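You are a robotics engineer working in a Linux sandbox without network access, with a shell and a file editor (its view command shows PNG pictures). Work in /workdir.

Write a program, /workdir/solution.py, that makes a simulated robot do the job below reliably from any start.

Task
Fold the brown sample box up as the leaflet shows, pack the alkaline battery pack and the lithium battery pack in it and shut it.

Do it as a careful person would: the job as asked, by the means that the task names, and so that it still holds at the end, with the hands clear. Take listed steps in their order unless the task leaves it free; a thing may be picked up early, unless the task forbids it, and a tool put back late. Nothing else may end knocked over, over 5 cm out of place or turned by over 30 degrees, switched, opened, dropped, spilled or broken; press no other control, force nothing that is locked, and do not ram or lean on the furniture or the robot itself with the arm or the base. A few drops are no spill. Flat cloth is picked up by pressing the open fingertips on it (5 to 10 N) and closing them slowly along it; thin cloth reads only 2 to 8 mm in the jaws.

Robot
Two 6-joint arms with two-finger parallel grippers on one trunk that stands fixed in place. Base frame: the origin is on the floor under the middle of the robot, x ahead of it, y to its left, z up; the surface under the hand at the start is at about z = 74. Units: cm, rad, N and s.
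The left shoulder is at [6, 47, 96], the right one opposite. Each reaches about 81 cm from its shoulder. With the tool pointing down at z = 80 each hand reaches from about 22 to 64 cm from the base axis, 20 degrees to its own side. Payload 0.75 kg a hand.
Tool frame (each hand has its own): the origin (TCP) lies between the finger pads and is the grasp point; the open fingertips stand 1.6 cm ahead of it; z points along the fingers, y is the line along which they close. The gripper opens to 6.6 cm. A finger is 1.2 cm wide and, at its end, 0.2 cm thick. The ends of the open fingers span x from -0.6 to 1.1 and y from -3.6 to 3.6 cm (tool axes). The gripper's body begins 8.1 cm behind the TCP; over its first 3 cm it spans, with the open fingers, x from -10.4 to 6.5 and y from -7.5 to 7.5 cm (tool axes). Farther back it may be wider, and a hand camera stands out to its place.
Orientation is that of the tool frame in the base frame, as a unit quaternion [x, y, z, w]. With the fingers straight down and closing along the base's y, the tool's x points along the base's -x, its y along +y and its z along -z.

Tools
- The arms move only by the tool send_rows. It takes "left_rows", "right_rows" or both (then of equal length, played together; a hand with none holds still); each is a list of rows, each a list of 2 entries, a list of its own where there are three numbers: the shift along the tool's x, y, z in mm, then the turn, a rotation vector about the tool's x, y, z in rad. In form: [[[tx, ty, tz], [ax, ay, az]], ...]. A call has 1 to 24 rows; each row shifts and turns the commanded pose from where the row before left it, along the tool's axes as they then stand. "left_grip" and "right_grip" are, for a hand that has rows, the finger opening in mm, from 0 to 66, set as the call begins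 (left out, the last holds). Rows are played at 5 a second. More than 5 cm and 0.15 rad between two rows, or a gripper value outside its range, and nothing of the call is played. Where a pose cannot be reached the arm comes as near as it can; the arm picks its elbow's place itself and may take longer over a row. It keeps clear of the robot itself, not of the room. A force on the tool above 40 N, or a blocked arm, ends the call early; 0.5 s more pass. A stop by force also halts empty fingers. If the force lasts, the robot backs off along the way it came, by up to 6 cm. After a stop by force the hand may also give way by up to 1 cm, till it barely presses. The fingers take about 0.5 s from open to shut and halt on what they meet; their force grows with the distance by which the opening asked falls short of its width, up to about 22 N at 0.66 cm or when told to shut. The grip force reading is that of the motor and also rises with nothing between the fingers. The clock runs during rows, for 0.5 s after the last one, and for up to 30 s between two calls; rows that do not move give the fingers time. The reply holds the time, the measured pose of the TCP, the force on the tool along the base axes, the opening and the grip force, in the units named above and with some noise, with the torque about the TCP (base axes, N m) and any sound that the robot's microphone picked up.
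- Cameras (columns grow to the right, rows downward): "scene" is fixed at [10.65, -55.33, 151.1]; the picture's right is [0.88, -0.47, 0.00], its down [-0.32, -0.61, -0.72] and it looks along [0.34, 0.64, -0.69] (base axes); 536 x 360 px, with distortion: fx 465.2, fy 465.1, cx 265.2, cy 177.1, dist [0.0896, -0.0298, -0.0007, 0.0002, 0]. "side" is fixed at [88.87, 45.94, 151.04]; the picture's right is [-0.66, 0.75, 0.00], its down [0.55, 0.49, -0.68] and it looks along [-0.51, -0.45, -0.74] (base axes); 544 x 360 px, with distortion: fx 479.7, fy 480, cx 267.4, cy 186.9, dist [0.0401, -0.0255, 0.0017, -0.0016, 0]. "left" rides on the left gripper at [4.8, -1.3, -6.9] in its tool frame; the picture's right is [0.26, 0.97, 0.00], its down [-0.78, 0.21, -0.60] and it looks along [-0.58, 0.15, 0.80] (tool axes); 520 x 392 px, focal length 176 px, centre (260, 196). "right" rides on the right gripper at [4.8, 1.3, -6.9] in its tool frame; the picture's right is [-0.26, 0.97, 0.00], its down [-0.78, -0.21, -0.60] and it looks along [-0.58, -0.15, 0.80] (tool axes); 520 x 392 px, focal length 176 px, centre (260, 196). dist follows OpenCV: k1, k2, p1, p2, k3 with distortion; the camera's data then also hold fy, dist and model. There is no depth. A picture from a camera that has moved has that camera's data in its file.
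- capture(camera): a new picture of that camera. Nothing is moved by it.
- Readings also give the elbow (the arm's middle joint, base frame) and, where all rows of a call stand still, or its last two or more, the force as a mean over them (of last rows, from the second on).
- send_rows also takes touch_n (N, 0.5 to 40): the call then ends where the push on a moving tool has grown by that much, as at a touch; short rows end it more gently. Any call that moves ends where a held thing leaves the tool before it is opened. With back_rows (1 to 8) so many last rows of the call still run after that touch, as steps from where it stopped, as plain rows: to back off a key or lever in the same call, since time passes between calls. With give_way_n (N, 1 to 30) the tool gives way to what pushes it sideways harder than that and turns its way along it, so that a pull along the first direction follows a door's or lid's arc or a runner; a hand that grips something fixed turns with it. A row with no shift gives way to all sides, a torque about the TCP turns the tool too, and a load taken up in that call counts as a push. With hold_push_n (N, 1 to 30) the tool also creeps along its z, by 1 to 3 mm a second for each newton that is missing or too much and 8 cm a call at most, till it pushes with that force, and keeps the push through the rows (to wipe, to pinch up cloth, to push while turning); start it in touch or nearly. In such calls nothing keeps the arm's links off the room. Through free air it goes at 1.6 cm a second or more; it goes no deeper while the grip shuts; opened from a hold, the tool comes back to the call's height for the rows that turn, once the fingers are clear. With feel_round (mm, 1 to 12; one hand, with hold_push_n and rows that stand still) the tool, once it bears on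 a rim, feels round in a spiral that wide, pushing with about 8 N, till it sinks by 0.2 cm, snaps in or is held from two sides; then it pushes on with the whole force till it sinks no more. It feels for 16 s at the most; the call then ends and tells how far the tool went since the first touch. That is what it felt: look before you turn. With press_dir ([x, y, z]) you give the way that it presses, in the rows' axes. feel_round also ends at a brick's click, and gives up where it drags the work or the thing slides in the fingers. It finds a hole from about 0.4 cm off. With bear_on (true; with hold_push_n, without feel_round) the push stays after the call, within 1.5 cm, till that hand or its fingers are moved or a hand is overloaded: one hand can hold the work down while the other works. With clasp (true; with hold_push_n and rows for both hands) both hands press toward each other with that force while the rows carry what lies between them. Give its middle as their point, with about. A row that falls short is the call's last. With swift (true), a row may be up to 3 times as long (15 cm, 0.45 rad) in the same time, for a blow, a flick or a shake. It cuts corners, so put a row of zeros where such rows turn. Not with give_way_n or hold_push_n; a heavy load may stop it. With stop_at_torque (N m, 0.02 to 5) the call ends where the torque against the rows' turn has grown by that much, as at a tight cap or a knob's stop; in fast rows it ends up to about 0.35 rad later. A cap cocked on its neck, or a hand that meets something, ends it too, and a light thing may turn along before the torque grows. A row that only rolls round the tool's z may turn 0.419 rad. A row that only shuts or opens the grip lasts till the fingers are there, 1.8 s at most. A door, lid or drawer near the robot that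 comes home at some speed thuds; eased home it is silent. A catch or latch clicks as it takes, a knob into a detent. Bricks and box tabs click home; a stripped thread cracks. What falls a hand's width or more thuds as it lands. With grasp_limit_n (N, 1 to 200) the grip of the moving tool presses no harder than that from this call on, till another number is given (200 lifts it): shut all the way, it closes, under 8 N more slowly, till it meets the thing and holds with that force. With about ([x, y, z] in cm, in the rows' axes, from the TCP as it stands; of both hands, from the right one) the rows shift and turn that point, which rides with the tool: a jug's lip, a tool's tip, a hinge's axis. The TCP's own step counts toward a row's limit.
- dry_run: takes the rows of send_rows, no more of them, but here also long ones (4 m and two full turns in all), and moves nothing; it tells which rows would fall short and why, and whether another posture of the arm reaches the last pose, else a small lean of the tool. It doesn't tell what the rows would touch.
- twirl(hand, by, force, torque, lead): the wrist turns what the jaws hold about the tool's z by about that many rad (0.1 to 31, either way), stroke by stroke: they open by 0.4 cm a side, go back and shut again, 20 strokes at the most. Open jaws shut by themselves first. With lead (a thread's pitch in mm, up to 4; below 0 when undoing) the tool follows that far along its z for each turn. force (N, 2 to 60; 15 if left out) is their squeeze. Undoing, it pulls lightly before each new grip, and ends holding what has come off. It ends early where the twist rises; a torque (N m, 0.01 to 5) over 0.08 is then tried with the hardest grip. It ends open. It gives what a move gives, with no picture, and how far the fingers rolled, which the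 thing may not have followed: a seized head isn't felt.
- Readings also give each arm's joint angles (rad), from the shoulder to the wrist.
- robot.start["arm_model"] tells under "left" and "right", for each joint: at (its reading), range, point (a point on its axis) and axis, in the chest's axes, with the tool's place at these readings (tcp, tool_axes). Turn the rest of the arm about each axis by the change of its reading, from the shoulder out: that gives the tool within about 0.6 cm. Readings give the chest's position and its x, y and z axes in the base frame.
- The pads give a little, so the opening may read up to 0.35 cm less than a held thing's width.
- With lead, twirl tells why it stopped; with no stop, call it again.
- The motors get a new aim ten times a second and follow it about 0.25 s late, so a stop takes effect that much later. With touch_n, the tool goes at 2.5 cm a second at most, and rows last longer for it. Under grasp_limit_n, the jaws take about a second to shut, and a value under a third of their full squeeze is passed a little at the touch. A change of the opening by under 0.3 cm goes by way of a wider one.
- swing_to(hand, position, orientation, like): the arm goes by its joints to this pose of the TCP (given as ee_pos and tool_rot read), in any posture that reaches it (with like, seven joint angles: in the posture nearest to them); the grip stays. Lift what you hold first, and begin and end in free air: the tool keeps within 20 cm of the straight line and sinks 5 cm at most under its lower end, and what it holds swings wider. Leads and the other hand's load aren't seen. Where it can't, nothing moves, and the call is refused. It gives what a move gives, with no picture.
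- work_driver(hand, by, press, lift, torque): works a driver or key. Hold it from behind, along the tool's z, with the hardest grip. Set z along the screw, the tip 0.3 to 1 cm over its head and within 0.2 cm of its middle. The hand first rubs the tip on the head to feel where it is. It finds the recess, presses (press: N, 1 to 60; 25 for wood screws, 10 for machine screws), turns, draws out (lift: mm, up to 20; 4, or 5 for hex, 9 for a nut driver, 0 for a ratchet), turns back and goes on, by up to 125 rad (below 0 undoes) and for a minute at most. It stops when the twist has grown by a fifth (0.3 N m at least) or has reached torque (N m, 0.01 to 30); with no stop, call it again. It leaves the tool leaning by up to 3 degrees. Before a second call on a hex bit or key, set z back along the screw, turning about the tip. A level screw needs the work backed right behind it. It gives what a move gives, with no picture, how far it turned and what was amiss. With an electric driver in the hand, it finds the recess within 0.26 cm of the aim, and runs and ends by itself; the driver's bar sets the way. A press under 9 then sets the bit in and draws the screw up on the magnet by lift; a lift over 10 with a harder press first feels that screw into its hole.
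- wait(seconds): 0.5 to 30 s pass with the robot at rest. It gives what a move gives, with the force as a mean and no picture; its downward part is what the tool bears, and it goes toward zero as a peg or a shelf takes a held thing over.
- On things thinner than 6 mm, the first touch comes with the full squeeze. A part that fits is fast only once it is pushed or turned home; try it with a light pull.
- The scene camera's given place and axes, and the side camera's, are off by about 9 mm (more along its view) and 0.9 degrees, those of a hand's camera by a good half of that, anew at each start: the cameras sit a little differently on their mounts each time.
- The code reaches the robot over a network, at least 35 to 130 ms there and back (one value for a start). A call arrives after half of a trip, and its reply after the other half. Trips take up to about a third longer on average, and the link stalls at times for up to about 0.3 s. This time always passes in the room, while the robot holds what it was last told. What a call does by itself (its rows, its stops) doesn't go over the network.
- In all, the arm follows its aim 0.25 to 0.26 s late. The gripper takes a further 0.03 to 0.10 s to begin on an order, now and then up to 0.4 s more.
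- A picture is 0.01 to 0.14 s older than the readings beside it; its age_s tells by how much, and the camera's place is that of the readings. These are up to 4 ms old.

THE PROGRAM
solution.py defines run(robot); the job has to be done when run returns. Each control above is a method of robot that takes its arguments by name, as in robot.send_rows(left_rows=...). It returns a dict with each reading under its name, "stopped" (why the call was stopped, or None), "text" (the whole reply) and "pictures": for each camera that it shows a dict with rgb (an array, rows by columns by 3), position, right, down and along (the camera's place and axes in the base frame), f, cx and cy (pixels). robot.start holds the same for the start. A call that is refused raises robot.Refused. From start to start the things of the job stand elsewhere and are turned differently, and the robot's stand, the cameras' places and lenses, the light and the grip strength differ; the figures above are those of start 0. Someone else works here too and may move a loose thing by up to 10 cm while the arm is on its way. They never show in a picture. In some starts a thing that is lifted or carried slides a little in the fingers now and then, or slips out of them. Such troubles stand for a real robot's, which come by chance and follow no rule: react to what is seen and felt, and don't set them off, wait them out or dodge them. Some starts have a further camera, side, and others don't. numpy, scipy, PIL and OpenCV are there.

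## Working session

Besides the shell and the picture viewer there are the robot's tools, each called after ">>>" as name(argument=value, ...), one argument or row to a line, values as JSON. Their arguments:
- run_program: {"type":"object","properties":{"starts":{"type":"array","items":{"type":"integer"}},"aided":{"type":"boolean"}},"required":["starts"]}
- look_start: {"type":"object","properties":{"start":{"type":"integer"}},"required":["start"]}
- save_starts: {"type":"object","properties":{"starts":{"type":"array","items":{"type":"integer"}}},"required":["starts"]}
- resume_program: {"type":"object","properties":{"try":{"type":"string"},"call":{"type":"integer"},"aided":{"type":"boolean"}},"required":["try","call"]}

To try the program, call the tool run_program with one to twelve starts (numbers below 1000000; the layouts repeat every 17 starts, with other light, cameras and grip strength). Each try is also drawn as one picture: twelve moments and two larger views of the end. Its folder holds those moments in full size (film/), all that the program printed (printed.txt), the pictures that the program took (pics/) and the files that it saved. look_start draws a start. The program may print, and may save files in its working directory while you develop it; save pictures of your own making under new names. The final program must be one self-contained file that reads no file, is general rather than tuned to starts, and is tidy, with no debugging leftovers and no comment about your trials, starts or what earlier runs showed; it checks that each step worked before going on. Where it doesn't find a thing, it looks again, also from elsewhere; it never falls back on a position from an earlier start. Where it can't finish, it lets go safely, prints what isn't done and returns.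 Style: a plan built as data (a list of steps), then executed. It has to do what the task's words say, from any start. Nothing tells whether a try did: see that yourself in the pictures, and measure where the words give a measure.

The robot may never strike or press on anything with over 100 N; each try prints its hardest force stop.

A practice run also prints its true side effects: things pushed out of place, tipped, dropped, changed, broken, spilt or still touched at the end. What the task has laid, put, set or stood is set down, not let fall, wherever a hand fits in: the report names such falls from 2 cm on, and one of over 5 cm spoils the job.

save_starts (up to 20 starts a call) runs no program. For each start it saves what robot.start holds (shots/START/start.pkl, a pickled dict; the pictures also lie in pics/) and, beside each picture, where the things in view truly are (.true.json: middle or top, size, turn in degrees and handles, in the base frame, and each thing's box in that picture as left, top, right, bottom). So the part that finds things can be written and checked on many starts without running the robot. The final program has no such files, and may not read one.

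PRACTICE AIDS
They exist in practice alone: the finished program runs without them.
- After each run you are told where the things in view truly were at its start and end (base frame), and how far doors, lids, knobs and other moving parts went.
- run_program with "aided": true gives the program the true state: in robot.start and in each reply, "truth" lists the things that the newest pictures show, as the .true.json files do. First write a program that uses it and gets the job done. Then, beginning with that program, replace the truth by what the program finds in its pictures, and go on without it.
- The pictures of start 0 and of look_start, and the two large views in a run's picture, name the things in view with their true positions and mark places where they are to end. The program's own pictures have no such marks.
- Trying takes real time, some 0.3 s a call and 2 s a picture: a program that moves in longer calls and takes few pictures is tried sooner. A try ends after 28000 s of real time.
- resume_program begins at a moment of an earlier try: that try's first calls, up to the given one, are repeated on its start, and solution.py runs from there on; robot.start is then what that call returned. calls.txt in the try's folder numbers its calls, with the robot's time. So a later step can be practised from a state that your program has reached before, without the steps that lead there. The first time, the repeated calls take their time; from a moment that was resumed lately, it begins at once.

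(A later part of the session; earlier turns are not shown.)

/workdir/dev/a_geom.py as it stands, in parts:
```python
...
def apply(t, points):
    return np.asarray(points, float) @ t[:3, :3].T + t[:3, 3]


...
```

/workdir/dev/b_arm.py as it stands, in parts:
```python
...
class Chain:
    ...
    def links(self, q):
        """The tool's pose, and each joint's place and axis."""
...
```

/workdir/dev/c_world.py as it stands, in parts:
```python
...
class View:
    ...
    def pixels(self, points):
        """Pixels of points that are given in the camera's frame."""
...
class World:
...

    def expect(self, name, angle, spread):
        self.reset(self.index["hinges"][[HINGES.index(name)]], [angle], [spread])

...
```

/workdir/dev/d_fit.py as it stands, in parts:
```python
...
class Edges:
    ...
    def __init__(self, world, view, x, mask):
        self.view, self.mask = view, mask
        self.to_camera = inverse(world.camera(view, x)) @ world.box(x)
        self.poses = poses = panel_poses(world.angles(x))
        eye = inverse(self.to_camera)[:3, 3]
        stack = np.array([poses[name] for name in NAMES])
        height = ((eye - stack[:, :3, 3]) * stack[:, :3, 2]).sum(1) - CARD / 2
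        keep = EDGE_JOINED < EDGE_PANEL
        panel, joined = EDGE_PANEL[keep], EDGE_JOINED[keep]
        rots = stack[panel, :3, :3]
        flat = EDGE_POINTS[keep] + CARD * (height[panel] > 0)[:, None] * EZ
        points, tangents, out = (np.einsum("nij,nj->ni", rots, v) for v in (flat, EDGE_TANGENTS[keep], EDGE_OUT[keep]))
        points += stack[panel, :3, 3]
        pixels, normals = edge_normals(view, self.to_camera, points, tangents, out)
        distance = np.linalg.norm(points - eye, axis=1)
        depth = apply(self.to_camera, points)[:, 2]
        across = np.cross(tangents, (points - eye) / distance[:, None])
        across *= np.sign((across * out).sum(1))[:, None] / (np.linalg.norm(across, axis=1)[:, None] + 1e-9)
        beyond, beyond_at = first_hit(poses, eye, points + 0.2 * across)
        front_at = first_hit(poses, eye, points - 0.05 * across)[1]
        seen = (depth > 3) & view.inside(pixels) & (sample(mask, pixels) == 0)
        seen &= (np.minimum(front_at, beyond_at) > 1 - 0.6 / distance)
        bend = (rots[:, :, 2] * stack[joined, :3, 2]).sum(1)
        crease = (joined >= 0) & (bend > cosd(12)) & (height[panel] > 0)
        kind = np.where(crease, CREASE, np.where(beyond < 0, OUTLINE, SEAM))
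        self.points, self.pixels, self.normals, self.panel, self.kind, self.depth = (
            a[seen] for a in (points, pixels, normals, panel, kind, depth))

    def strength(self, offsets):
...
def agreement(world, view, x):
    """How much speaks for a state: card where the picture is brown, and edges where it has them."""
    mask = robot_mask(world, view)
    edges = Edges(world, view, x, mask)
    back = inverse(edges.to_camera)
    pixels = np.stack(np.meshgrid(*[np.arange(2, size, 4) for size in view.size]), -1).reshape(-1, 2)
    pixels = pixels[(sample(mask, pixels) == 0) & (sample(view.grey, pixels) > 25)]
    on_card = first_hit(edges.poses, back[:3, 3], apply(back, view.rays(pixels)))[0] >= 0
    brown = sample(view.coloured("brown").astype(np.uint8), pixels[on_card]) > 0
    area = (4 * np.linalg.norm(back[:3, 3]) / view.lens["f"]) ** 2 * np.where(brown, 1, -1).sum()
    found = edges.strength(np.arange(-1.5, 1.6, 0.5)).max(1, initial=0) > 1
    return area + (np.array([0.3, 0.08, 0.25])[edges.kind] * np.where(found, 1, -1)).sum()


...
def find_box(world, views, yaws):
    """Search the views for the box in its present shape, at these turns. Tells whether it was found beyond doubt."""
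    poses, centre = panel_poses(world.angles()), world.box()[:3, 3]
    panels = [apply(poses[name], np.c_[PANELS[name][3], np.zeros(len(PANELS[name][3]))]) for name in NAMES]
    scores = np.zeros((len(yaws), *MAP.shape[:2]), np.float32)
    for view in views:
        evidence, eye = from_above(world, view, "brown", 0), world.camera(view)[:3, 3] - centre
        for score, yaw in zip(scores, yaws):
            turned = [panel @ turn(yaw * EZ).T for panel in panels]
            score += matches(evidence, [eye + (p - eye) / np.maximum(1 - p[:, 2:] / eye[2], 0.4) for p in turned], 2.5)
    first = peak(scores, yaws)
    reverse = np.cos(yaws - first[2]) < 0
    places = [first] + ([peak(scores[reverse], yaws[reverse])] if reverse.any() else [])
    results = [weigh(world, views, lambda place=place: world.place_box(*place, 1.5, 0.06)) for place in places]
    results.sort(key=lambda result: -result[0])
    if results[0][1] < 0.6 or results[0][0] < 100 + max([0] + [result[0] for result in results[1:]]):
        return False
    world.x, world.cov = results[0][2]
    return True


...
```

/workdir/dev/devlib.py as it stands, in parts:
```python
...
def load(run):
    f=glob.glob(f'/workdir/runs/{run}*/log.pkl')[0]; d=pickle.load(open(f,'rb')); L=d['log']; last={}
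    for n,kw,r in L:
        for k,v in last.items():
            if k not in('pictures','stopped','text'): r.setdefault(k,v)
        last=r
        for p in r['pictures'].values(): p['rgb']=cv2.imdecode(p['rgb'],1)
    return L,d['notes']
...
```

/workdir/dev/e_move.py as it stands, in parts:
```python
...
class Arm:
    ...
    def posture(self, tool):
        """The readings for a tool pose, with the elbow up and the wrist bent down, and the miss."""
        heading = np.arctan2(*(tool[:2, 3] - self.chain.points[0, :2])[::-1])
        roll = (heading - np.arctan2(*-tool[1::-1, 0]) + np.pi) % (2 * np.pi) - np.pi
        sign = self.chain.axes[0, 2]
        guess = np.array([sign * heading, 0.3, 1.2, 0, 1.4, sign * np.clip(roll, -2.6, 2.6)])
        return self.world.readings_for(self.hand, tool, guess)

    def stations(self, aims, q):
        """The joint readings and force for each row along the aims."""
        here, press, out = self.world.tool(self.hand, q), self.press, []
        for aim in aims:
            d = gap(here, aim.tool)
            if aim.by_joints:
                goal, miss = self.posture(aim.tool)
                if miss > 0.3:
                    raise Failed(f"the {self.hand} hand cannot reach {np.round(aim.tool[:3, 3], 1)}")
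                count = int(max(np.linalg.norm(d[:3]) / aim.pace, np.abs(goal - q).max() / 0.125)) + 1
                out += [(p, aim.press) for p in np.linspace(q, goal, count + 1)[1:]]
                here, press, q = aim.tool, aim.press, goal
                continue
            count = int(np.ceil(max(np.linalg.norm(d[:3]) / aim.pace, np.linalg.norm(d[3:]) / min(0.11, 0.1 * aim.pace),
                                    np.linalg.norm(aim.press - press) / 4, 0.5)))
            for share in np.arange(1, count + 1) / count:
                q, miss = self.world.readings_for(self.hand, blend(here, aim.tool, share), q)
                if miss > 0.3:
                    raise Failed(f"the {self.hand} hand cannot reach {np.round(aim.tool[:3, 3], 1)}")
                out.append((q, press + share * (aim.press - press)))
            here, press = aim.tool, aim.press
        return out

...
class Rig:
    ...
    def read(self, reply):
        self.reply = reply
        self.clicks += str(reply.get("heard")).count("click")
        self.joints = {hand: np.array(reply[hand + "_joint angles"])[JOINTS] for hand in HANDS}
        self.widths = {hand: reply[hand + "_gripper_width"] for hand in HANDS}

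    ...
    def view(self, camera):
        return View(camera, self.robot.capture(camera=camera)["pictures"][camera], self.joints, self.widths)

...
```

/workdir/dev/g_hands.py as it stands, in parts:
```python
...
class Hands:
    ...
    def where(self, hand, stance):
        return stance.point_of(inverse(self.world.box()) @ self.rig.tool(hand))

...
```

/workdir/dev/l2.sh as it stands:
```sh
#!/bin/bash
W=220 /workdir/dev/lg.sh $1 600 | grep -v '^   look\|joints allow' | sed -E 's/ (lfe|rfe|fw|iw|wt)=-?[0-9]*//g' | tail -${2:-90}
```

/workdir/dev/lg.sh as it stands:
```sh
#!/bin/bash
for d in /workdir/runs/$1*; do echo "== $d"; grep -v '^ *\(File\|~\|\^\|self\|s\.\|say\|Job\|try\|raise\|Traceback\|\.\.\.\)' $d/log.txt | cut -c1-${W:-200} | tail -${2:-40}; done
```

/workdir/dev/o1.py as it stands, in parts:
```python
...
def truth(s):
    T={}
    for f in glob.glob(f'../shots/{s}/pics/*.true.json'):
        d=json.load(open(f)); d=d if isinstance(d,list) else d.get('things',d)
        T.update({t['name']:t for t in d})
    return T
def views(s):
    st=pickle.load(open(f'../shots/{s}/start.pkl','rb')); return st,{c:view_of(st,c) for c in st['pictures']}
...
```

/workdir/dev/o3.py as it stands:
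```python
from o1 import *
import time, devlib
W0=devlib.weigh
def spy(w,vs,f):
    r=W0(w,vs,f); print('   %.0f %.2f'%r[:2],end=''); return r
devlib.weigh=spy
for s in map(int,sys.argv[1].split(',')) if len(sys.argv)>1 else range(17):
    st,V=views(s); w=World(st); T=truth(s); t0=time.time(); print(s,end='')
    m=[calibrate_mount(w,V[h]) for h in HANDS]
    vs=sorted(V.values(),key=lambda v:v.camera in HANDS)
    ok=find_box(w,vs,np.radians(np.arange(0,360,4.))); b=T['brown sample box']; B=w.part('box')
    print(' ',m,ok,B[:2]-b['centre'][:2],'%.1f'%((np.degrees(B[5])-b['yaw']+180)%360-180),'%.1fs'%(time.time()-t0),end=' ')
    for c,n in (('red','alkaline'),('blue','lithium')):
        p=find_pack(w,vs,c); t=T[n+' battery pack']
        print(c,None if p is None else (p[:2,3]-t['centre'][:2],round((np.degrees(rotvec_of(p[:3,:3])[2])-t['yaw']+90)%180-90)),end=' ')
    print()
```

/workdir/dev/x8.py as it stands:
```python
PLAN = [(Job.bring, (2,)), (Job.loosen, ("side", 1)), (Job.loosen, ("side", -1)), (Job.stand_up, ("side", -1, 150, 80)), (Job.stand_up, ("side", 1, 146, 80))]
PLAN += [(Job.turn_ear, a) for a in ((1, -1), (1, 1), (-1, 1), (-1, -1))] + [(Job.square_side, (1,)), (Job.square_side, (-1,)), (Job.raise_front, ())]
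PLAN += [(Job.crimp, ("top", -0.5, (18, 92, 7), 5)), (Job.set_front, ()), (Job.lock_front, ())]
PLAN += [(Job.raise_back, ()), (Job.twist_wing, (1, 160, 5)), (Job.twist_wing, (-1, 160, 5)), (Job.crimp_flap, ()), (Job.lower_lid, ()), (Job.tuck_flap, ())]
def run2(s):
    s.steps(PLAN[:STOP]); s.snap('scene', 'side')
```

View /workdir/start0/pics/000_scene.png

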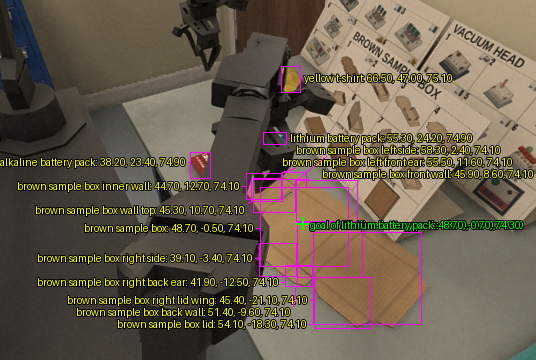

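```bash
cd /workdir; ls runs | tail -15; ls runs/047* runs/048*; ./dev/l2.sh 047 40; ./dev/l2.sh 048 40
```

```text
034_start6
035_start6
036_start6
037_start6
038_start6
039_start6
040_start6
041_start6
042_start6
043_start6
044_start6
045_start6
046_start6
047_start6
048_start6
runs/047_start6:
calls.txt
film
film.png
log.pkl
log.txt
pics
printed.txt
solution.py

runs/048_start6:
calls.txt
film
film.png
log.pkl
log.txt
pics
printed.txt
solution.py
== /workdir/runs/047_start6
STEP 19 lower_lid ()
  l -0.0 -7.2 4.4 e 0.1 -0.0 -0.1 F -6 8 22 #289 t666 37.8 -1.4 -178 tilt1 | bw=12 lbe=85 llw=86 ls=89 l=14 lfp=66 rbe=90 rlw=88 rs=92
  r -0.0 21.9 3.4 e -0.3 0.2 0.2 F 6 2 4 #293 t675 37.8 -1.4 -178 tilt1 | bw=12 lbe=85 llw=86 ls=89 l=14 lfp=66 rbe=90 rlw=88 rs=92
  r 0.0 0.9 13.3 e -0.1 0.1 0.0 F 7 6 3 #294 t679 37.8 -1.4 -178 tilt1 | bw=89 lbe=89 llw=86 ls=89 l=36 lfp=66 rbe=90 rlw=88 rs=92
  r -0.0 -0.2 12.2 e -0.2 -0.0 0.0 F 6 7 4 #295 t680 37.8 -1.4 -178 tilt1 | bw=91 lbe=90 llw=86 ls=89 l=43 lfp=66 rbe=90 rlw=88 rs=92
  r -0.0 -1.2 11.1 e -0.1 0.1 -0.1 F 6 6 4 #296 t681 37.8 -1.4 -178 | bw=91 lbe=90 llw=86 ls=89 l=52 lfp=66 rbe=90 rlw=89 rs=92
  r -0.0 -2.7 8.4 e -0.2 0.3 0.1 F 11 14 10 #297 t683 37.8 -1.3 -178 | bw=91 lbe=90 llw=86 ls=89 l=67 lfp=66 rbe=90 rlw=89 rs=92
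MARK 20 #298 t688 37.9 -1.3 -178 | bw=91 lbe=90 llw=86 ls=89 l=67 lfp=66 rbe=90 rlw=89 rs=92
STEP 20 tuck_flap ()
  l -0.0 -11.0 6.5 e 0.2 -0.0 -0.4 F -8 7 -6 #299 t690 38.0 -1.3 -178 | bw=91 lbe=90 llw=86 ls=89 l=69 lfp=63 rbe=90 rlw=89 rs=92
  l 0.0 -5.9 7.7 e -0.1 -0.1 0.2 F 7 -8 4 #302 t696 38.0 -1.4 -178 | bw=91 lbe=90 llw=86 ls=89 l=70 lfp=66 rbe=90 rlw=89 rs=92
  r -0.0 7.9 3.3 e -0.3 0.2 -0.0 F 8 7 5 #303 t699 37.9 -1.3 -179 | bw=91 lbe=90 llw=86 ls=89 l=68 lfp=76 rbe=90 rlw=89 rs=92
  l -0.0 -4.7 4.9 e 0.4 1.9 1.6 F -2 5 8 #306 t703 37.1 -0.4 -178 | bw=91 lbe=90 llw=86 ls=89 l=68 lfp=134 rbe=90 rlw=89 rs=92
  !! 310 stopped in row 7 (left hand): the held thing left the tool; the commanded pose is now the measured one
  !! 311 stopped in row 1 (left hand): the held thing left the tool; the commanded pose is now the measured one
  REPLACED [38.17 -0.45 -0.07  0.    0.    3.19]
MARK 21 #313 t716 37.1 8.5 -178 | bw=72 lbe=88 llw=86 ls=89 l=62 lfp=111 rbe=90 rlw=89 rs=92
== /workdir/runs/048_start6
STEP 20 tuck_flap ()
  l -0.0 -11.0 6.5 e 0.1 -0.1 -0.4 F -8 7 -7 #299 t690 38.0 -1.2 -178 | bw=91 lbe=90 llw=86 ls=89 l=69 lfp=64 rbe=90 rlw=89 rs=92
  l 0.0 -5.4 7.7 e -0.1 0.1 0.3 F 4 -6 3 #302 t696 38.0 -1.3 -178 | bw=90 lbe=90 llw=86 ls=89 l=71 lfp=64 rbe=90 rlw=89 rs=92
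  r 0.0 7.9 3.3 e -0.3 0.1 0.1 F 7 8 5 #303 t699 38.0 -1.2 -178 | bw=91 lbe=90 llw=86 ls=89 l=70 lfp=73 rbe=90 rlw=89 rs=92
  l -0.0 -4.9 4.8 e -0.1 -0.2 0.1 F -2 -2 7 #306 t702 38.0 -1.1 -179 | bw=91 lbe=90 llw=87 ls=89 l=83 lfp=95 rbe=90 rlw=89 rs=92
  l 0.0 -6.6 5.6 e -0.1 0.1 -0.1 F 8 -12 1 #308 t704 37.9 -0.8 -179 | bw=89 lbe=89 llw=87 ls=89 l=85 lfp=92 rbe=90 rlw=89 rs=92
  l 0.0 -6.7 3.8 e 0.3 -0.4 -0.5 F -0 1 16 #309 t706 37.5 -0.3 -178 | bw=87 lbe=89 llw=87 ls=89 l=95 lfp=84 rbe=90 rlw=88 rs=92
  l 0.1 -6.7 10.1 e -0.0 -0.1 -0.1 F -0 0 -6 #312 t713 37.5 -0.2 -178 | bw=86 lbe=89 llw=87 ls=90 l=96 lfp=83 rbe=90 rlw=88 rs=92
  r 0.0 14.0 10.5 e -0.0 0.2 -0.4 F -8 -4 -5 #314 t716 37.5 -0.2 -178 | bw=86 lbe=89 llw=87 ls=90 l=96 lfp=83 rbe=90 rlw=88 rs=92
MARK 21 #317 t727 37.5 -0.2 -178 | bw=86 lbe=89 llw=87 ls=90 l=96 lfp=83 rbe=90 rlw=88 rs=92
```

```bash
cd /workdir/dev; cat > t7.py <<'E'
from o1 import *
for s in range(17):
    T=truth(s); l=T.get('box leaflet'); sh=T.get('yellow t-shirt')
    print(s,'L',l and (l['centre'][:2],l['yaw']),'S',sh and (sh['centre'][:2],sh['yaw']),[(t['centre'][:2],t['yaw']) for n,t in sorted(T.items()) if 'battery' in n and 'goal' not in n], 'side' in views(s)[1])
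T=truth(0)
for n in ('box leaflet','yellow t-shirt','brown sample box lid','alkaline battery pack'): print(T.get(n))
print(list(T))
E
python3 t7.py; cat ../runs/048_start6/printed.txt
```

```text
Traceback (most recent call last):
  File "/workdir/dev/t7.py", line 4, in <module>
    print(s,'L',l and (l['centre'][:2],l['yaw']),'S',sh and (sh['centre'][:2],sh['yaw']),[(t['centre'][:2],t['yaw']) for n,t in sorted(T.items()) if 'battery' in n and 'goal' not in n], 'side' in views(s)[1])
                                                                              ~~^^^^^^^
KeyError: 'yaw'
```

```bash
cd /workdir/dev; sed -i "s/sh\['yaw'\]/sh.get('size')/" t7.py; python3 t7.py
```

```text
0 L None S ([66.5, 47.0], None) [([38.2, 23.4], -89.0), ([55.3, 24.2], -143.0)] True
1 L ([69.4, -13.0], -85.0) S None [([33.2, 9.8], 153.0), ([45.1, 14.9], -114.0)] True
2 L None S None [([36.4, 9.3], -173.0), ([54.0, 10.8], 22.0)] True
3 L None S None [([34.0, 19.9], 176.0), ([51.3, 19.6], 74.0)] True
4 L None S None [([38.7, 22.7], -105.0), ([35.2, 10.5], 166.0)] True
5 L None S None [([31.4, 23.9], -98.0), ([45.2, 20.2], -84.0)] True
6 L None S ([61.5, 42.0], None) [([34.4, 30.0], 106.0), ([49.7, 22.7], 64.0)] True
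7 L None S None [([50.0, 11.5], 168.0), ([53.3, 21.8], -24.0)] True
8 L ([69.9, -24.6], -88.0) S None [([34.1, 10.8], 12.0), ([58.9, 8.6], -165.0)] True
9 L None S None [([45.5, 14.5], -46.0), ([58.8, 21.2], 162.0)] True
10 L None S None [([44.7, 17.7], 105.0), ([58.3, 11.1], -176.0)] True
11 L None S None [([35.6, 21.5], 10.0), ([47.3, 12.8], -179.0)] True
12 L None S None [([33.9, 17.1], 36.0), ([49.0, 21.0], 166.0)] True
13 L None S None [([32.9, 20.4], -158.0), ([49.7, 18.4], 37.0)] True
14 L None S ([66.5, 41.9], None) [([42.9, 31.2], -132.0), ([38.2, 16.3], -77.0)] True
15 L None S None [([33.0, 15.2], 9.0), ([49.3, 1.0], 5.0)] True
16 L ([59.5, -20.6], -91.0) S None [([30.7, 16.3], 172.0), ([50.9, 7.9], 136.0)] True
None
{'name': 'yellow t-shirt', 'centre': [66.5, 47.0, 75.1], 'corners': [[55.6, 56.3, 75.4], [55.4, 37.1, 75.0], [77.8, 36.4, 74.9], [77.7, 57.1, 74.7]], 'top_z': 77.2, 'own_corners': [[78.5, 49.4, 75.3], [78.3, 42.8, 74.9], [69.7, 40.0, 74.9], [69.8, 54.2, 75.1]], 'lies_open': 0.27, 'neck': [79.0, 47.2, 74.8], 'box': [230, 167, 347, 255]}
{'name': 'brown sample box lid', 'centre': [54.1, -18.3, 74.1], 'moves': 'turns', 'axis': [-0.96, -0.29, 0.0], 'pivot': [52.0, -11.4, 74.1], 'now': -0.0, 'shut_open': [90.0, 0.0]}
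{'name': 'alkaline battery pack', 'centre': [38.2, 23.4, 74.9], 'size': [10.8, 5.0, 1.9], 'yaw': -89.0, 'tilt': 0, 'foot_top_z': [74.0, 75.9], 'box': [84, 0, 199, 48]}
['brown sample box', 'alkaline battery pack', 'brown sample box inside', 'lithium battery pack', 'brown sample box right side', 'brown sample box right back ear', 'brown sample box right front ear', 'brown sample box inner wall', 'yellow t-shirt', 'brown sample box right lid wing', 'brown sample box back wall', 'brown sample box wall top', 'brown sample box left front ear', 'brown sample box front wall', 'brown sample box lid', 'brown sample box left side']
```

```bash
cd /workdir/dev; python3 o1.py >/dev/null
```

```text
(no output)
```

View /workdir/v/a.png

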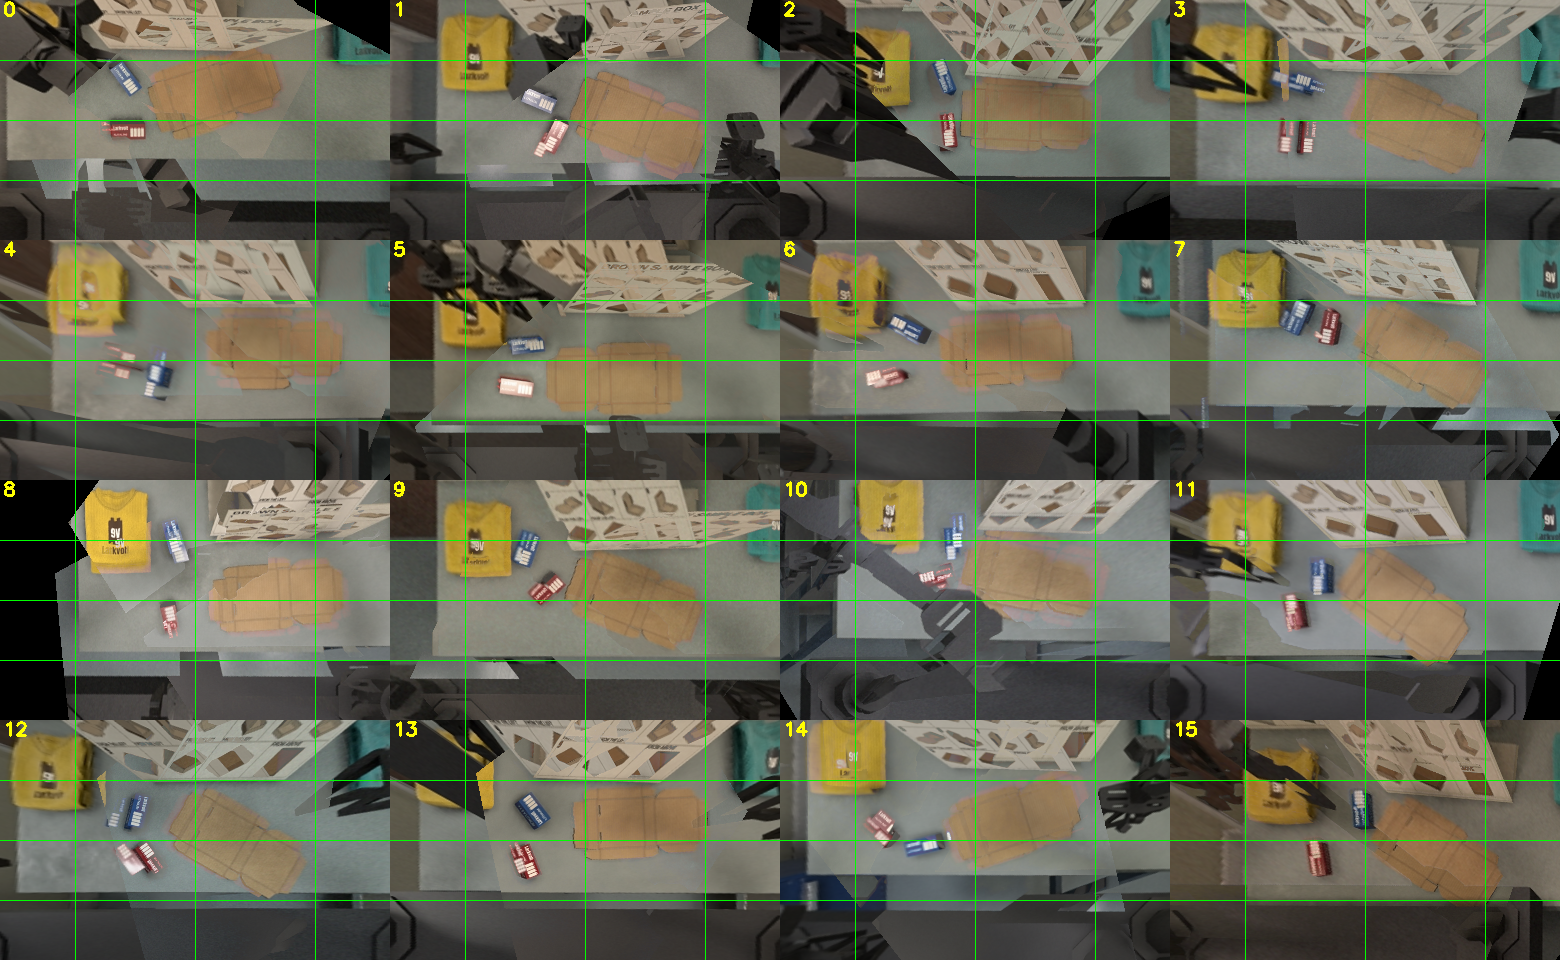

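```bash
cd /workdir/runs; cat 0[234]*/log.txt | grep '^   look' | awk '{b=int($3*10); h[b]++} END{for(i=0;i<=10;i++) print i, h[i]}' | tr '\n' ';'; echo; grep -H '^   look' 0[234]*/log.txt | awk '$4<0.62' | cut -c1-150 | tail -25; sed -n 1,3p 048_start6/calls.txt; python3 - <<'E'
import pickle
d=pickle.load(open('/workdir/runs/048_start6/log.pkl','rb'))
r=d['log'][2][2]; print({k:v for k,v in r.items() if k not in('truth','pictures','text')})
for t in d['log'][-1][2]['truth']: print(t)
E
```

```text
0 2;1 ;2 ;3 3;4 7;5 2;6 22;7 40;8 73;9 119;10 2;
025_start6/log.txt:   look left 0.45 40.4 -0.7 -0.06 182.7 #168 t381 40.0 -0.5 -177 | iw=6 lbe=83 lfe=87 ls=68 rbe=87 rfe=90 rs=76 wt=113
028_start6/log.txt:   look left 0.36 40.0 -0.6 -0.05 181.5 #167 t384 39.3 -0.6 -178 | fw=3 iw=107 lbe=85 lfe=88 ls=70 rbe=91 rfe=92 rs=81 wt=8
030_start6/log.txt:   look left 0.47 37.8 -0.7 -0.10 181.6 #191 t441 37.2 -0.6 -178 | fw=39 lbe=85 lfe=88 ls=82 rbe=90 rfe=92 rs=92 wt=33
031_start6/log.txt:   look left 0.61 37.3 -0.4 -0.09 182.5 #214 t477 37.1 -0.1 -177 | fw=92 iw=96 lbe=85 lfe=119 ls=93 rbe=90 rfe=111 rs=92 wt=22
031_start6/log.txt:   look left 0.02 37.4 -0.2 -0.09 182.1 #220 t486 36.9 0.0 -176 tilt25 | bw=25 fw=40 iw=101 lbe=85 lfe=82 ls=87 rbe=90 rfe=93 rs=92
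032_start6/log.txt:   look left 0.49 37.4 -0.3 -0.10 181.6 #204 t462 37.0 -0.2 -177 | fw=13 iw=38 lbe=85 lfe=88 ls=82 rbe=90 rfe=92 rs=92 wt=33
037_start6/log.txt:   look left 0.49 37.8 -1.1 -0.09 181.2 #194 t446 37.4 -0.7 -178 | fw=28 lbe=85 lfe=88 ls=82 rbe=90 rfe=92 rs=92 wt=55
037_start6/log.txt:   look left 0.61 37.3 -1.1 -0.09 180.5 #200 t462 37.2 -0.9 -179 | fw=48 lbe=85 lfe=88 ls=82 rbe=90 rfe=92 rs=92 wt=54
037_start6/log.txt:   look left 0.56 37.5 -1.4 -0.09 180.1 #219 t493 37.1 -1.1 -180 | fw=90 iw=107 lbe=85 lfe=90 ls=88 rbe=90 rfe=90 rs=92 wt=70
044_start6/log.txt:   look left 0.61 38.1 -2.2 -0.04 180.2 #298 t664 37.6 -1.7 -180 | bw=12 fw=89 iw=87 lbe=85 llw=68 ls=89 l=15 lfp=65 rbe=90 rlw=68 
045_start6/log.txt:   look right 0.40 38.3 -1.3 -0.07 180.6 #272 t631 37.7 -1.2 -179 | bw=24 fw=89 iw=87 lbe=85 llw=145 ls=89 l=15 lfp=-23 rbe=90 rlw=
045_start6/log.txt:   look left 0.06 37.8 13.4 -0.06 180.0 #304 t695 37.8 13.4 180 tilt8 | bw=12 fw=89 iw=87 lbe=85 llw=86 ls=89 l=16 lfp=66 rbe=90 rl
045_start6/log.txt:   look left 0.34 38.6 17.0 -0.06 179.0 #310 t709 38.6 17.0 179 tilt10 | bw=5 fw=89 iw=84 lbe=85 llw=84 ls=90 l=13 lfp=66 rbe=90 rl
046_start6/log.txt:   look right 0.54 38.4 -1.0 -0.05 181.8 #292 t668 37.8 -1.4 -178 tilt3 | fw=89 iw=87 lbe=85 llw=86 ls=89 l=14 lfp=66 rbe=90 rfe=90
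046_start6/log.txt:   look right 0.35 38.4 -1.0 -0.05 181.8 #295 t675 38.3 -0.5 -178 tilt5 | bw=91 fw=90 iw=87 lbe=96 ls=89 l=31 lfp=-48 rbe=97 rlw=88
046_start6/log.txt:   look left 0.43 37.8 0.8 -0.05 -179.0 #308 t699 37.8 0.8 -179 | bw=82 iw=87 lbe=89 ls=89 l=73 lfp=-57 rbe=89 rlw=89 rs=92 wt=92
047_start6/log.txt:   look left 0.49 38.4 -1.8 -0.06 182.3 #288 t663 37.8 -1.4 -178 | bw=12 fw=89 iw=87 lbe=85 llw=86 ls=89 l=14 lfp=66 rbe=90 rlw=88 
1 2.6 s swing_to
2 3.4 s swing_to
3 5.8 s send_rows
{'stopped': None, 'clock': 693.5, 'left_ee_pos': [37.74, 8.61, 85.62], 'left_tool_rot': [-0.047, 0.989, -0.138, -0.015], 'left_ft_force': [0.0, 0.3, -6.4], 'left_ft_torque': [-0.24, -0.16, 0.12], 'left_gripper_width': 3.37, 'left_grasp_force': 0.0, 'left_joint angles': [0.798, 0.506, 0.0, 1.573, 0.265, 0.892, 0.744], 'left_elbow': [19.81, 32.88, 119.41], 'right_ee_pos': [39.85, -1.02, 84.24], 'right_tool_rot': [-0.597, 0.606, 0.376, 0.367], 'right_ft_force': [-3.7, -4.4, 4.2], 'right_ft_torque': [0.13, 0.09, 0.12], 'right_gripper_width': 3.98, 'right_grasp_force': 0.0, 'right_joint angles': [0.693, 0.693, 0.0, 1.703, 1.733, 0.775, -2.276], 'right_elbow': [24.29, -31.78, 115.29], "left joints allow a turn about the tool's z of": [3.665, -2.269], 'chest position': [-0.01, -0.02, 96.0], 'chest axes': [[1.0, 0.0, 0.0], [0.0, 1.0, 0.0], [0.0, 0.0, 1.0]]}
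{'name': 'brown sample box', 'centre': [37.5, -0.2, 74.1], 'size': [16.3, 15.3, 0.3], 'yaw': -178.0, 'tilt': 0, 'foot_top_z': [74.0, 74.3]}
{'name': 'alkaline battery pack', 'centre': [34.4, 30.0, 74.9], 'size': [10.8, 5.0, 1.9], 'yaw': 106.0, 'tilt': 0, 'foot_top_z': [74.0, 75.9]}
{'name': 'brown sample box inside', 'top': [37.5, -0.4, 74.3], 'size': [13.6, 11.6], 'yaw': -178.0}
{'name': 'lithium battery pack', 'centre': [49.7, 22.7, 74.9], 'size': [10.8, 5.0, 1.9], 'yaw': 64.0, 'tilt': 0, 'foot_top_z': [74.0, 75.9]}
{'name': 'brown sample box wall top', 'centre': [37.3, 7.1, 77.8], 'moves': 'turns', 'axis': [1.0, 0.03, 0.0], 'pivot': [37.3, 7.5, 77.8], 'now': 91.8, 'shut_open': [90.0, 0.0]}
{'name': 'brown sample box inner wall', 'centre': [37.3, 6.7, 76.0], 'handles': [[37.3, 6.7, 75.0]], 'moves': 'turns', 'axis': [1.0, 0.03, 0.0], 'pivot': [37.3, 6.8, 77.8], 'now': 87.1, 'shut_open': [90.0, 0.0]}
{'name': 'brown sample box front wall', 'centre': [37.3, 7.5, 76.0], 'moves': 'turns', 'axis': [1.0, 0.03, 0.0], 'pivot': [37.3, 7.4, 74.1], 'now': 89.2, 'shut_open': [90.0, 0.0]}
{'name': 'brown sample box lid flap', 'centre': [37.3, 6.3, 75.8], 'handles': [[37.3, 6.3, 75.1]], 'moves': 'turns', 'axis': [-1.0, -0.03, 0.0], 'pivot': [37.3, 6.2, 77.2], 'now': 82.7, 'shut_open': [90.0, 0.0]}
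{'name': 'brown sample box lid', 'centre': [37.6, -1.0, 77.5], 'moves': 'turns', 'axis': [-1.0, -0.03, 0.0], 'pivot': [37.8, -8.1, 77.8], 'now': 96.4, 'shut_open': [90.0, 0.0]}
{'name': 'brown sample box back wall', 'centre': [37.8, -8.0, 76.0], 'moves': 'turns', 'axis': [-1.0, -0.03, 0.0], 'pivot': [37.7, -7.9, 74.1], 'now': 86.2, 'shut_open': [90.0, 0.0]}
{'name': 'brown sample box right back ear', 'centre': [31.8, -7.7, 75.9], 'handles': [[33.3, -7.7, 75.5]], 'moves': 'turns', 'axis': [0.03, 0.0, 1.0], 'pivot': [29.7, -7.8, 76.1], 'now': 89.6, 'shut_open': [90.0, 0.0]}
{'name': 'brown sample box left back ear', 'centre': [43.8, -7.4, 76.0], 'handles': [[42.2, -7.5, 75.2]], 'moves': 'turns', 'axis': [-0.01, 0.0, -1.0], 'pivot': [45.9, -7.3, 76.1], 'now': 89.2, 'shut_open': [90.0, 0.0]}
{'name': 'brown sample box left lid wing', 'centre': [45.3, -0.6, 76.1], 'handles': [[45.3, 0.2, 75.4]], 'moves': 'turns', 'axis': [-0.03, 1.0, -0.05], 'pivot': [45.2, -0.7, 77.5], 'now': 87.0, 'shut_open': [90.0, 0.0]}
{'name': 'brown sample box left side', 'centre': [45.7, 0.0, 76.0], 'moves': 'turns', 'axis': [0.03, -1.0, 0.0], 'pivot': [45.7, 0.0, 74.1], 'now': 89.7, 'shut_open': [90.0, 0.0]}
{'name': 'brown sample box right lid wing', 'centre': [29.8, -1.0, 76.1], 'handles': [[29.8, -0.3, 75.4]], 'moves': 'turns', 'axis': [0.03, -1.0, 0.05], 'pivot': [29.9, -1.2, 77.5], 'now': 88.1, 'shut_open': [90.0, 0.0]}
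{'name': 'brown sample box right side', 'centre': [29.4, -0.5, 76.0], 'moves': 'turns', 'axis': [-0.03, 1.0, 0.0], 'pivot': [29.4, -0.5, 74.1], 'now': 91.8, 'shut_open': [90.0, 0.0]}
```

```bash
cd /workdir/dev; mkdir -p old/v2; cp [a-z]_*.py xlib.py x8.py rec.py old/v2/
python3 - <<'E'
import re
def sub(f,a,b):
    s=open(f).read(); assert s.count(a)==1,(f,a,s.count(a)); open(f,'w').write(s.replace(a,b))
sub('d_fit.py','''        self.points, self.pixels, self.normals, self.panel, self.kind, self.depth = (
            a[seen] for a in (points, pixels, normals, panel, kind, depth))
''','''        lengths = np.linalg.norm(view.pixels(apply(self.to_camera, points + 0.4 * tangents)) - pixels, axis=1)
        self.points, self.pixels, self.normals, self.panel, self.kind, self.depth, self.lengths = (
            a[seen] for a in (points, pixels, normals, panel, kind, depth, lengths))
''')
sub('d_fit.py','''    """How much speaks for a state: card where the picture is brown, and edges where it has them."""''',
'''    """The pixels that speak for a state, less those against: brown where it has card, edges where it has them."""''')
sub('d_fit.py','''    area = (4 * np.linalg.norm(back[:3, 3]) / view.lens["f"]) ** 2 * np.where(brown, 1, -1).sum()
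''','')
sub('d_fit.py','''    return area + (np.array([0.3, 0.08, 0.25])[edges.kind] * np.where(found, 1, -1)).sum()
''','''    return 16 * np.where(brown, 1, -1).sum() + (np.array([6, 2, 5])[edges.kind] * edges.lengths * np.where(found, 1, -1)).sum()
''')
sub('d_fit.py','''    results.sort(key=lambda result: -result[0])
    if results[0][1] < 0.6 or results[0][0] < 100 + max([0] + [result[0] for result in results[1:]]):
''','''    results.sort(key=lambda result: -result[1])
    if results[0][1] < 0.15 + max([0.5] + [result[1] for result in results[1:]]):
''')
sub('c_world.py','''    def expect(self, name''','''    def hinges_may_have_turned(self, spread):
        index = self.index["hinges"]
        self.cov[index, index] += spread ** 2

    def expect(self, name''')
sub('e_move.py','''    def stations(self, aims, q):''','''    def at_ease(self, tool):
        """Whether the arm reaches a pose with room to spare."""
        q, miss = self.posture(tool)
        points = self.chain.links(q)[1]
        return (miss < 0.1 and np.linalg.norm(points[4] - points[1]) < 58.8 and abs(q[4]) > 0.3
                and min((q - self.chain.low).min(), (self.chain.high - q).min()) > 0.15)

    def stations(self, aims, q):''')
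E
python3 o3.py 0,1,2,3,4,5,6,7,8,9,10,11,12,13,14,15,16 2>&1 | cut -c1-130
```

```text
0   67767 0.98   48401 0.34  [True, True] True [0.37 0.91] 0.4 6.8s red (array([0.3, 0.1]), -1) blue (array([0.2, 0.8]), -1) 
1   100271 0.99   80750 0.34  [True, True] True [0.05 0.28] 0.3 6.1s red (array([-0.2,  0.2]), -3) blue (array([-0.1,  0.1]), 0) 
2   78386 0.97   56524 0.34  [True, True] True [1.03 0.31] -0.2 6.6s red (array([0.6, 0.2]), 5) blue (array([ 0. , -0.8]), 8) 
3   75364 0.95   54162 0.34  [True, True] True [0.93 0.15] 0.2 5.6s red (array([1. , 0.1]), 4) blue (array([ 0.7, -0.1]), 4) 
4   46949 0.98   28602 0.50  [True, True] True [-0.07  0.49] 0.8 5.2s red (array([-0.2,  0.8]), 3) blue (array([-0.7,  0.5]), 2) 
5   81776 0.99   61885 0.41  [True, True] True [1.94 0.31] 1.9 5.9s red (array([0.6, 0.1]), -4) blue (array([0.8, 0.3]), 6) 
6   65531 1.00   44204 0.52  [True, True] True [ 0.9  -0.24] 0.2 5.5s red (array([-0.4, -2. ]), 14) blue (array([ 0.8, -0.2]), 2) 
7   84211 0.99   59123 0.55  [True, True] True [ 0.12 -0.43] 0.2 5.0s red (array([ 0.5, -1. ]), 0) blue (array([-0.3, -0.3]), 0) 
8   91846 0.99   74258 0.47  [True, True] True [0.3  0.07] 0.2 4.7s red (array([-0.1, -0.3]), 0) blue (array([-0.4, -0.1]), 3) 
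9   39781 0.97   27771 0.51  [True, True] True [-0.14 -0.39] 0.6 5.6s red (array([0., 0.]), -8) blue (array([-0.3, -0.2]), 6) 
10   26879 0.96   18005 0.51  [True, True] True [ 0.77 -0.3 ] -0.2 6.8s red (array([ 0.8, -0.7]), -3) blue (array([ 0.7, -0.1]), 8
11   79431 0.98   53917 0.35  [True, True] True [ 0.17 -0.6 ] -0.8 8.1s red (array([-0.1, -0.5]), 2) blue (array([ 0.2, -0.8]), -1
12   82052 0.97   57552 0.35  [True, True] True [ 0.3  -0.41] 0.0 5.4s red (array([ 0.1, -0.6]), 0) blue (array([-0.5,  0. ]), 2) 
13   72454 0.98   54230 0.41  [True, True] True [0.36 0.2 ] -0.4 6.3s red (array([0.1, 0.1]), 2) blue (array([-0.2,  0.1]), -1) 
14   58951 0.95   42049 0.41  [True, True] True [0.36 0.26] 0.5 5.3s red (array([0.1, 0.3]), 0) blue (array([ 0.3, -0.3]), -1) 
15   94783 0.99   71884 0.58  [True, True] True [-0.03 -0.27] -0.4 6.5s red (array([ 0. , -0.7]), 3) blue (array([-0.3, -1. ]), 7)
16   85525 0.96   65289 0.35  [True, True] True [-0.35  0.21] -0.7 7.4s red (array([-0.2,  0.2]), -4) blue (array([0.1, 0.1]), 8) 
```

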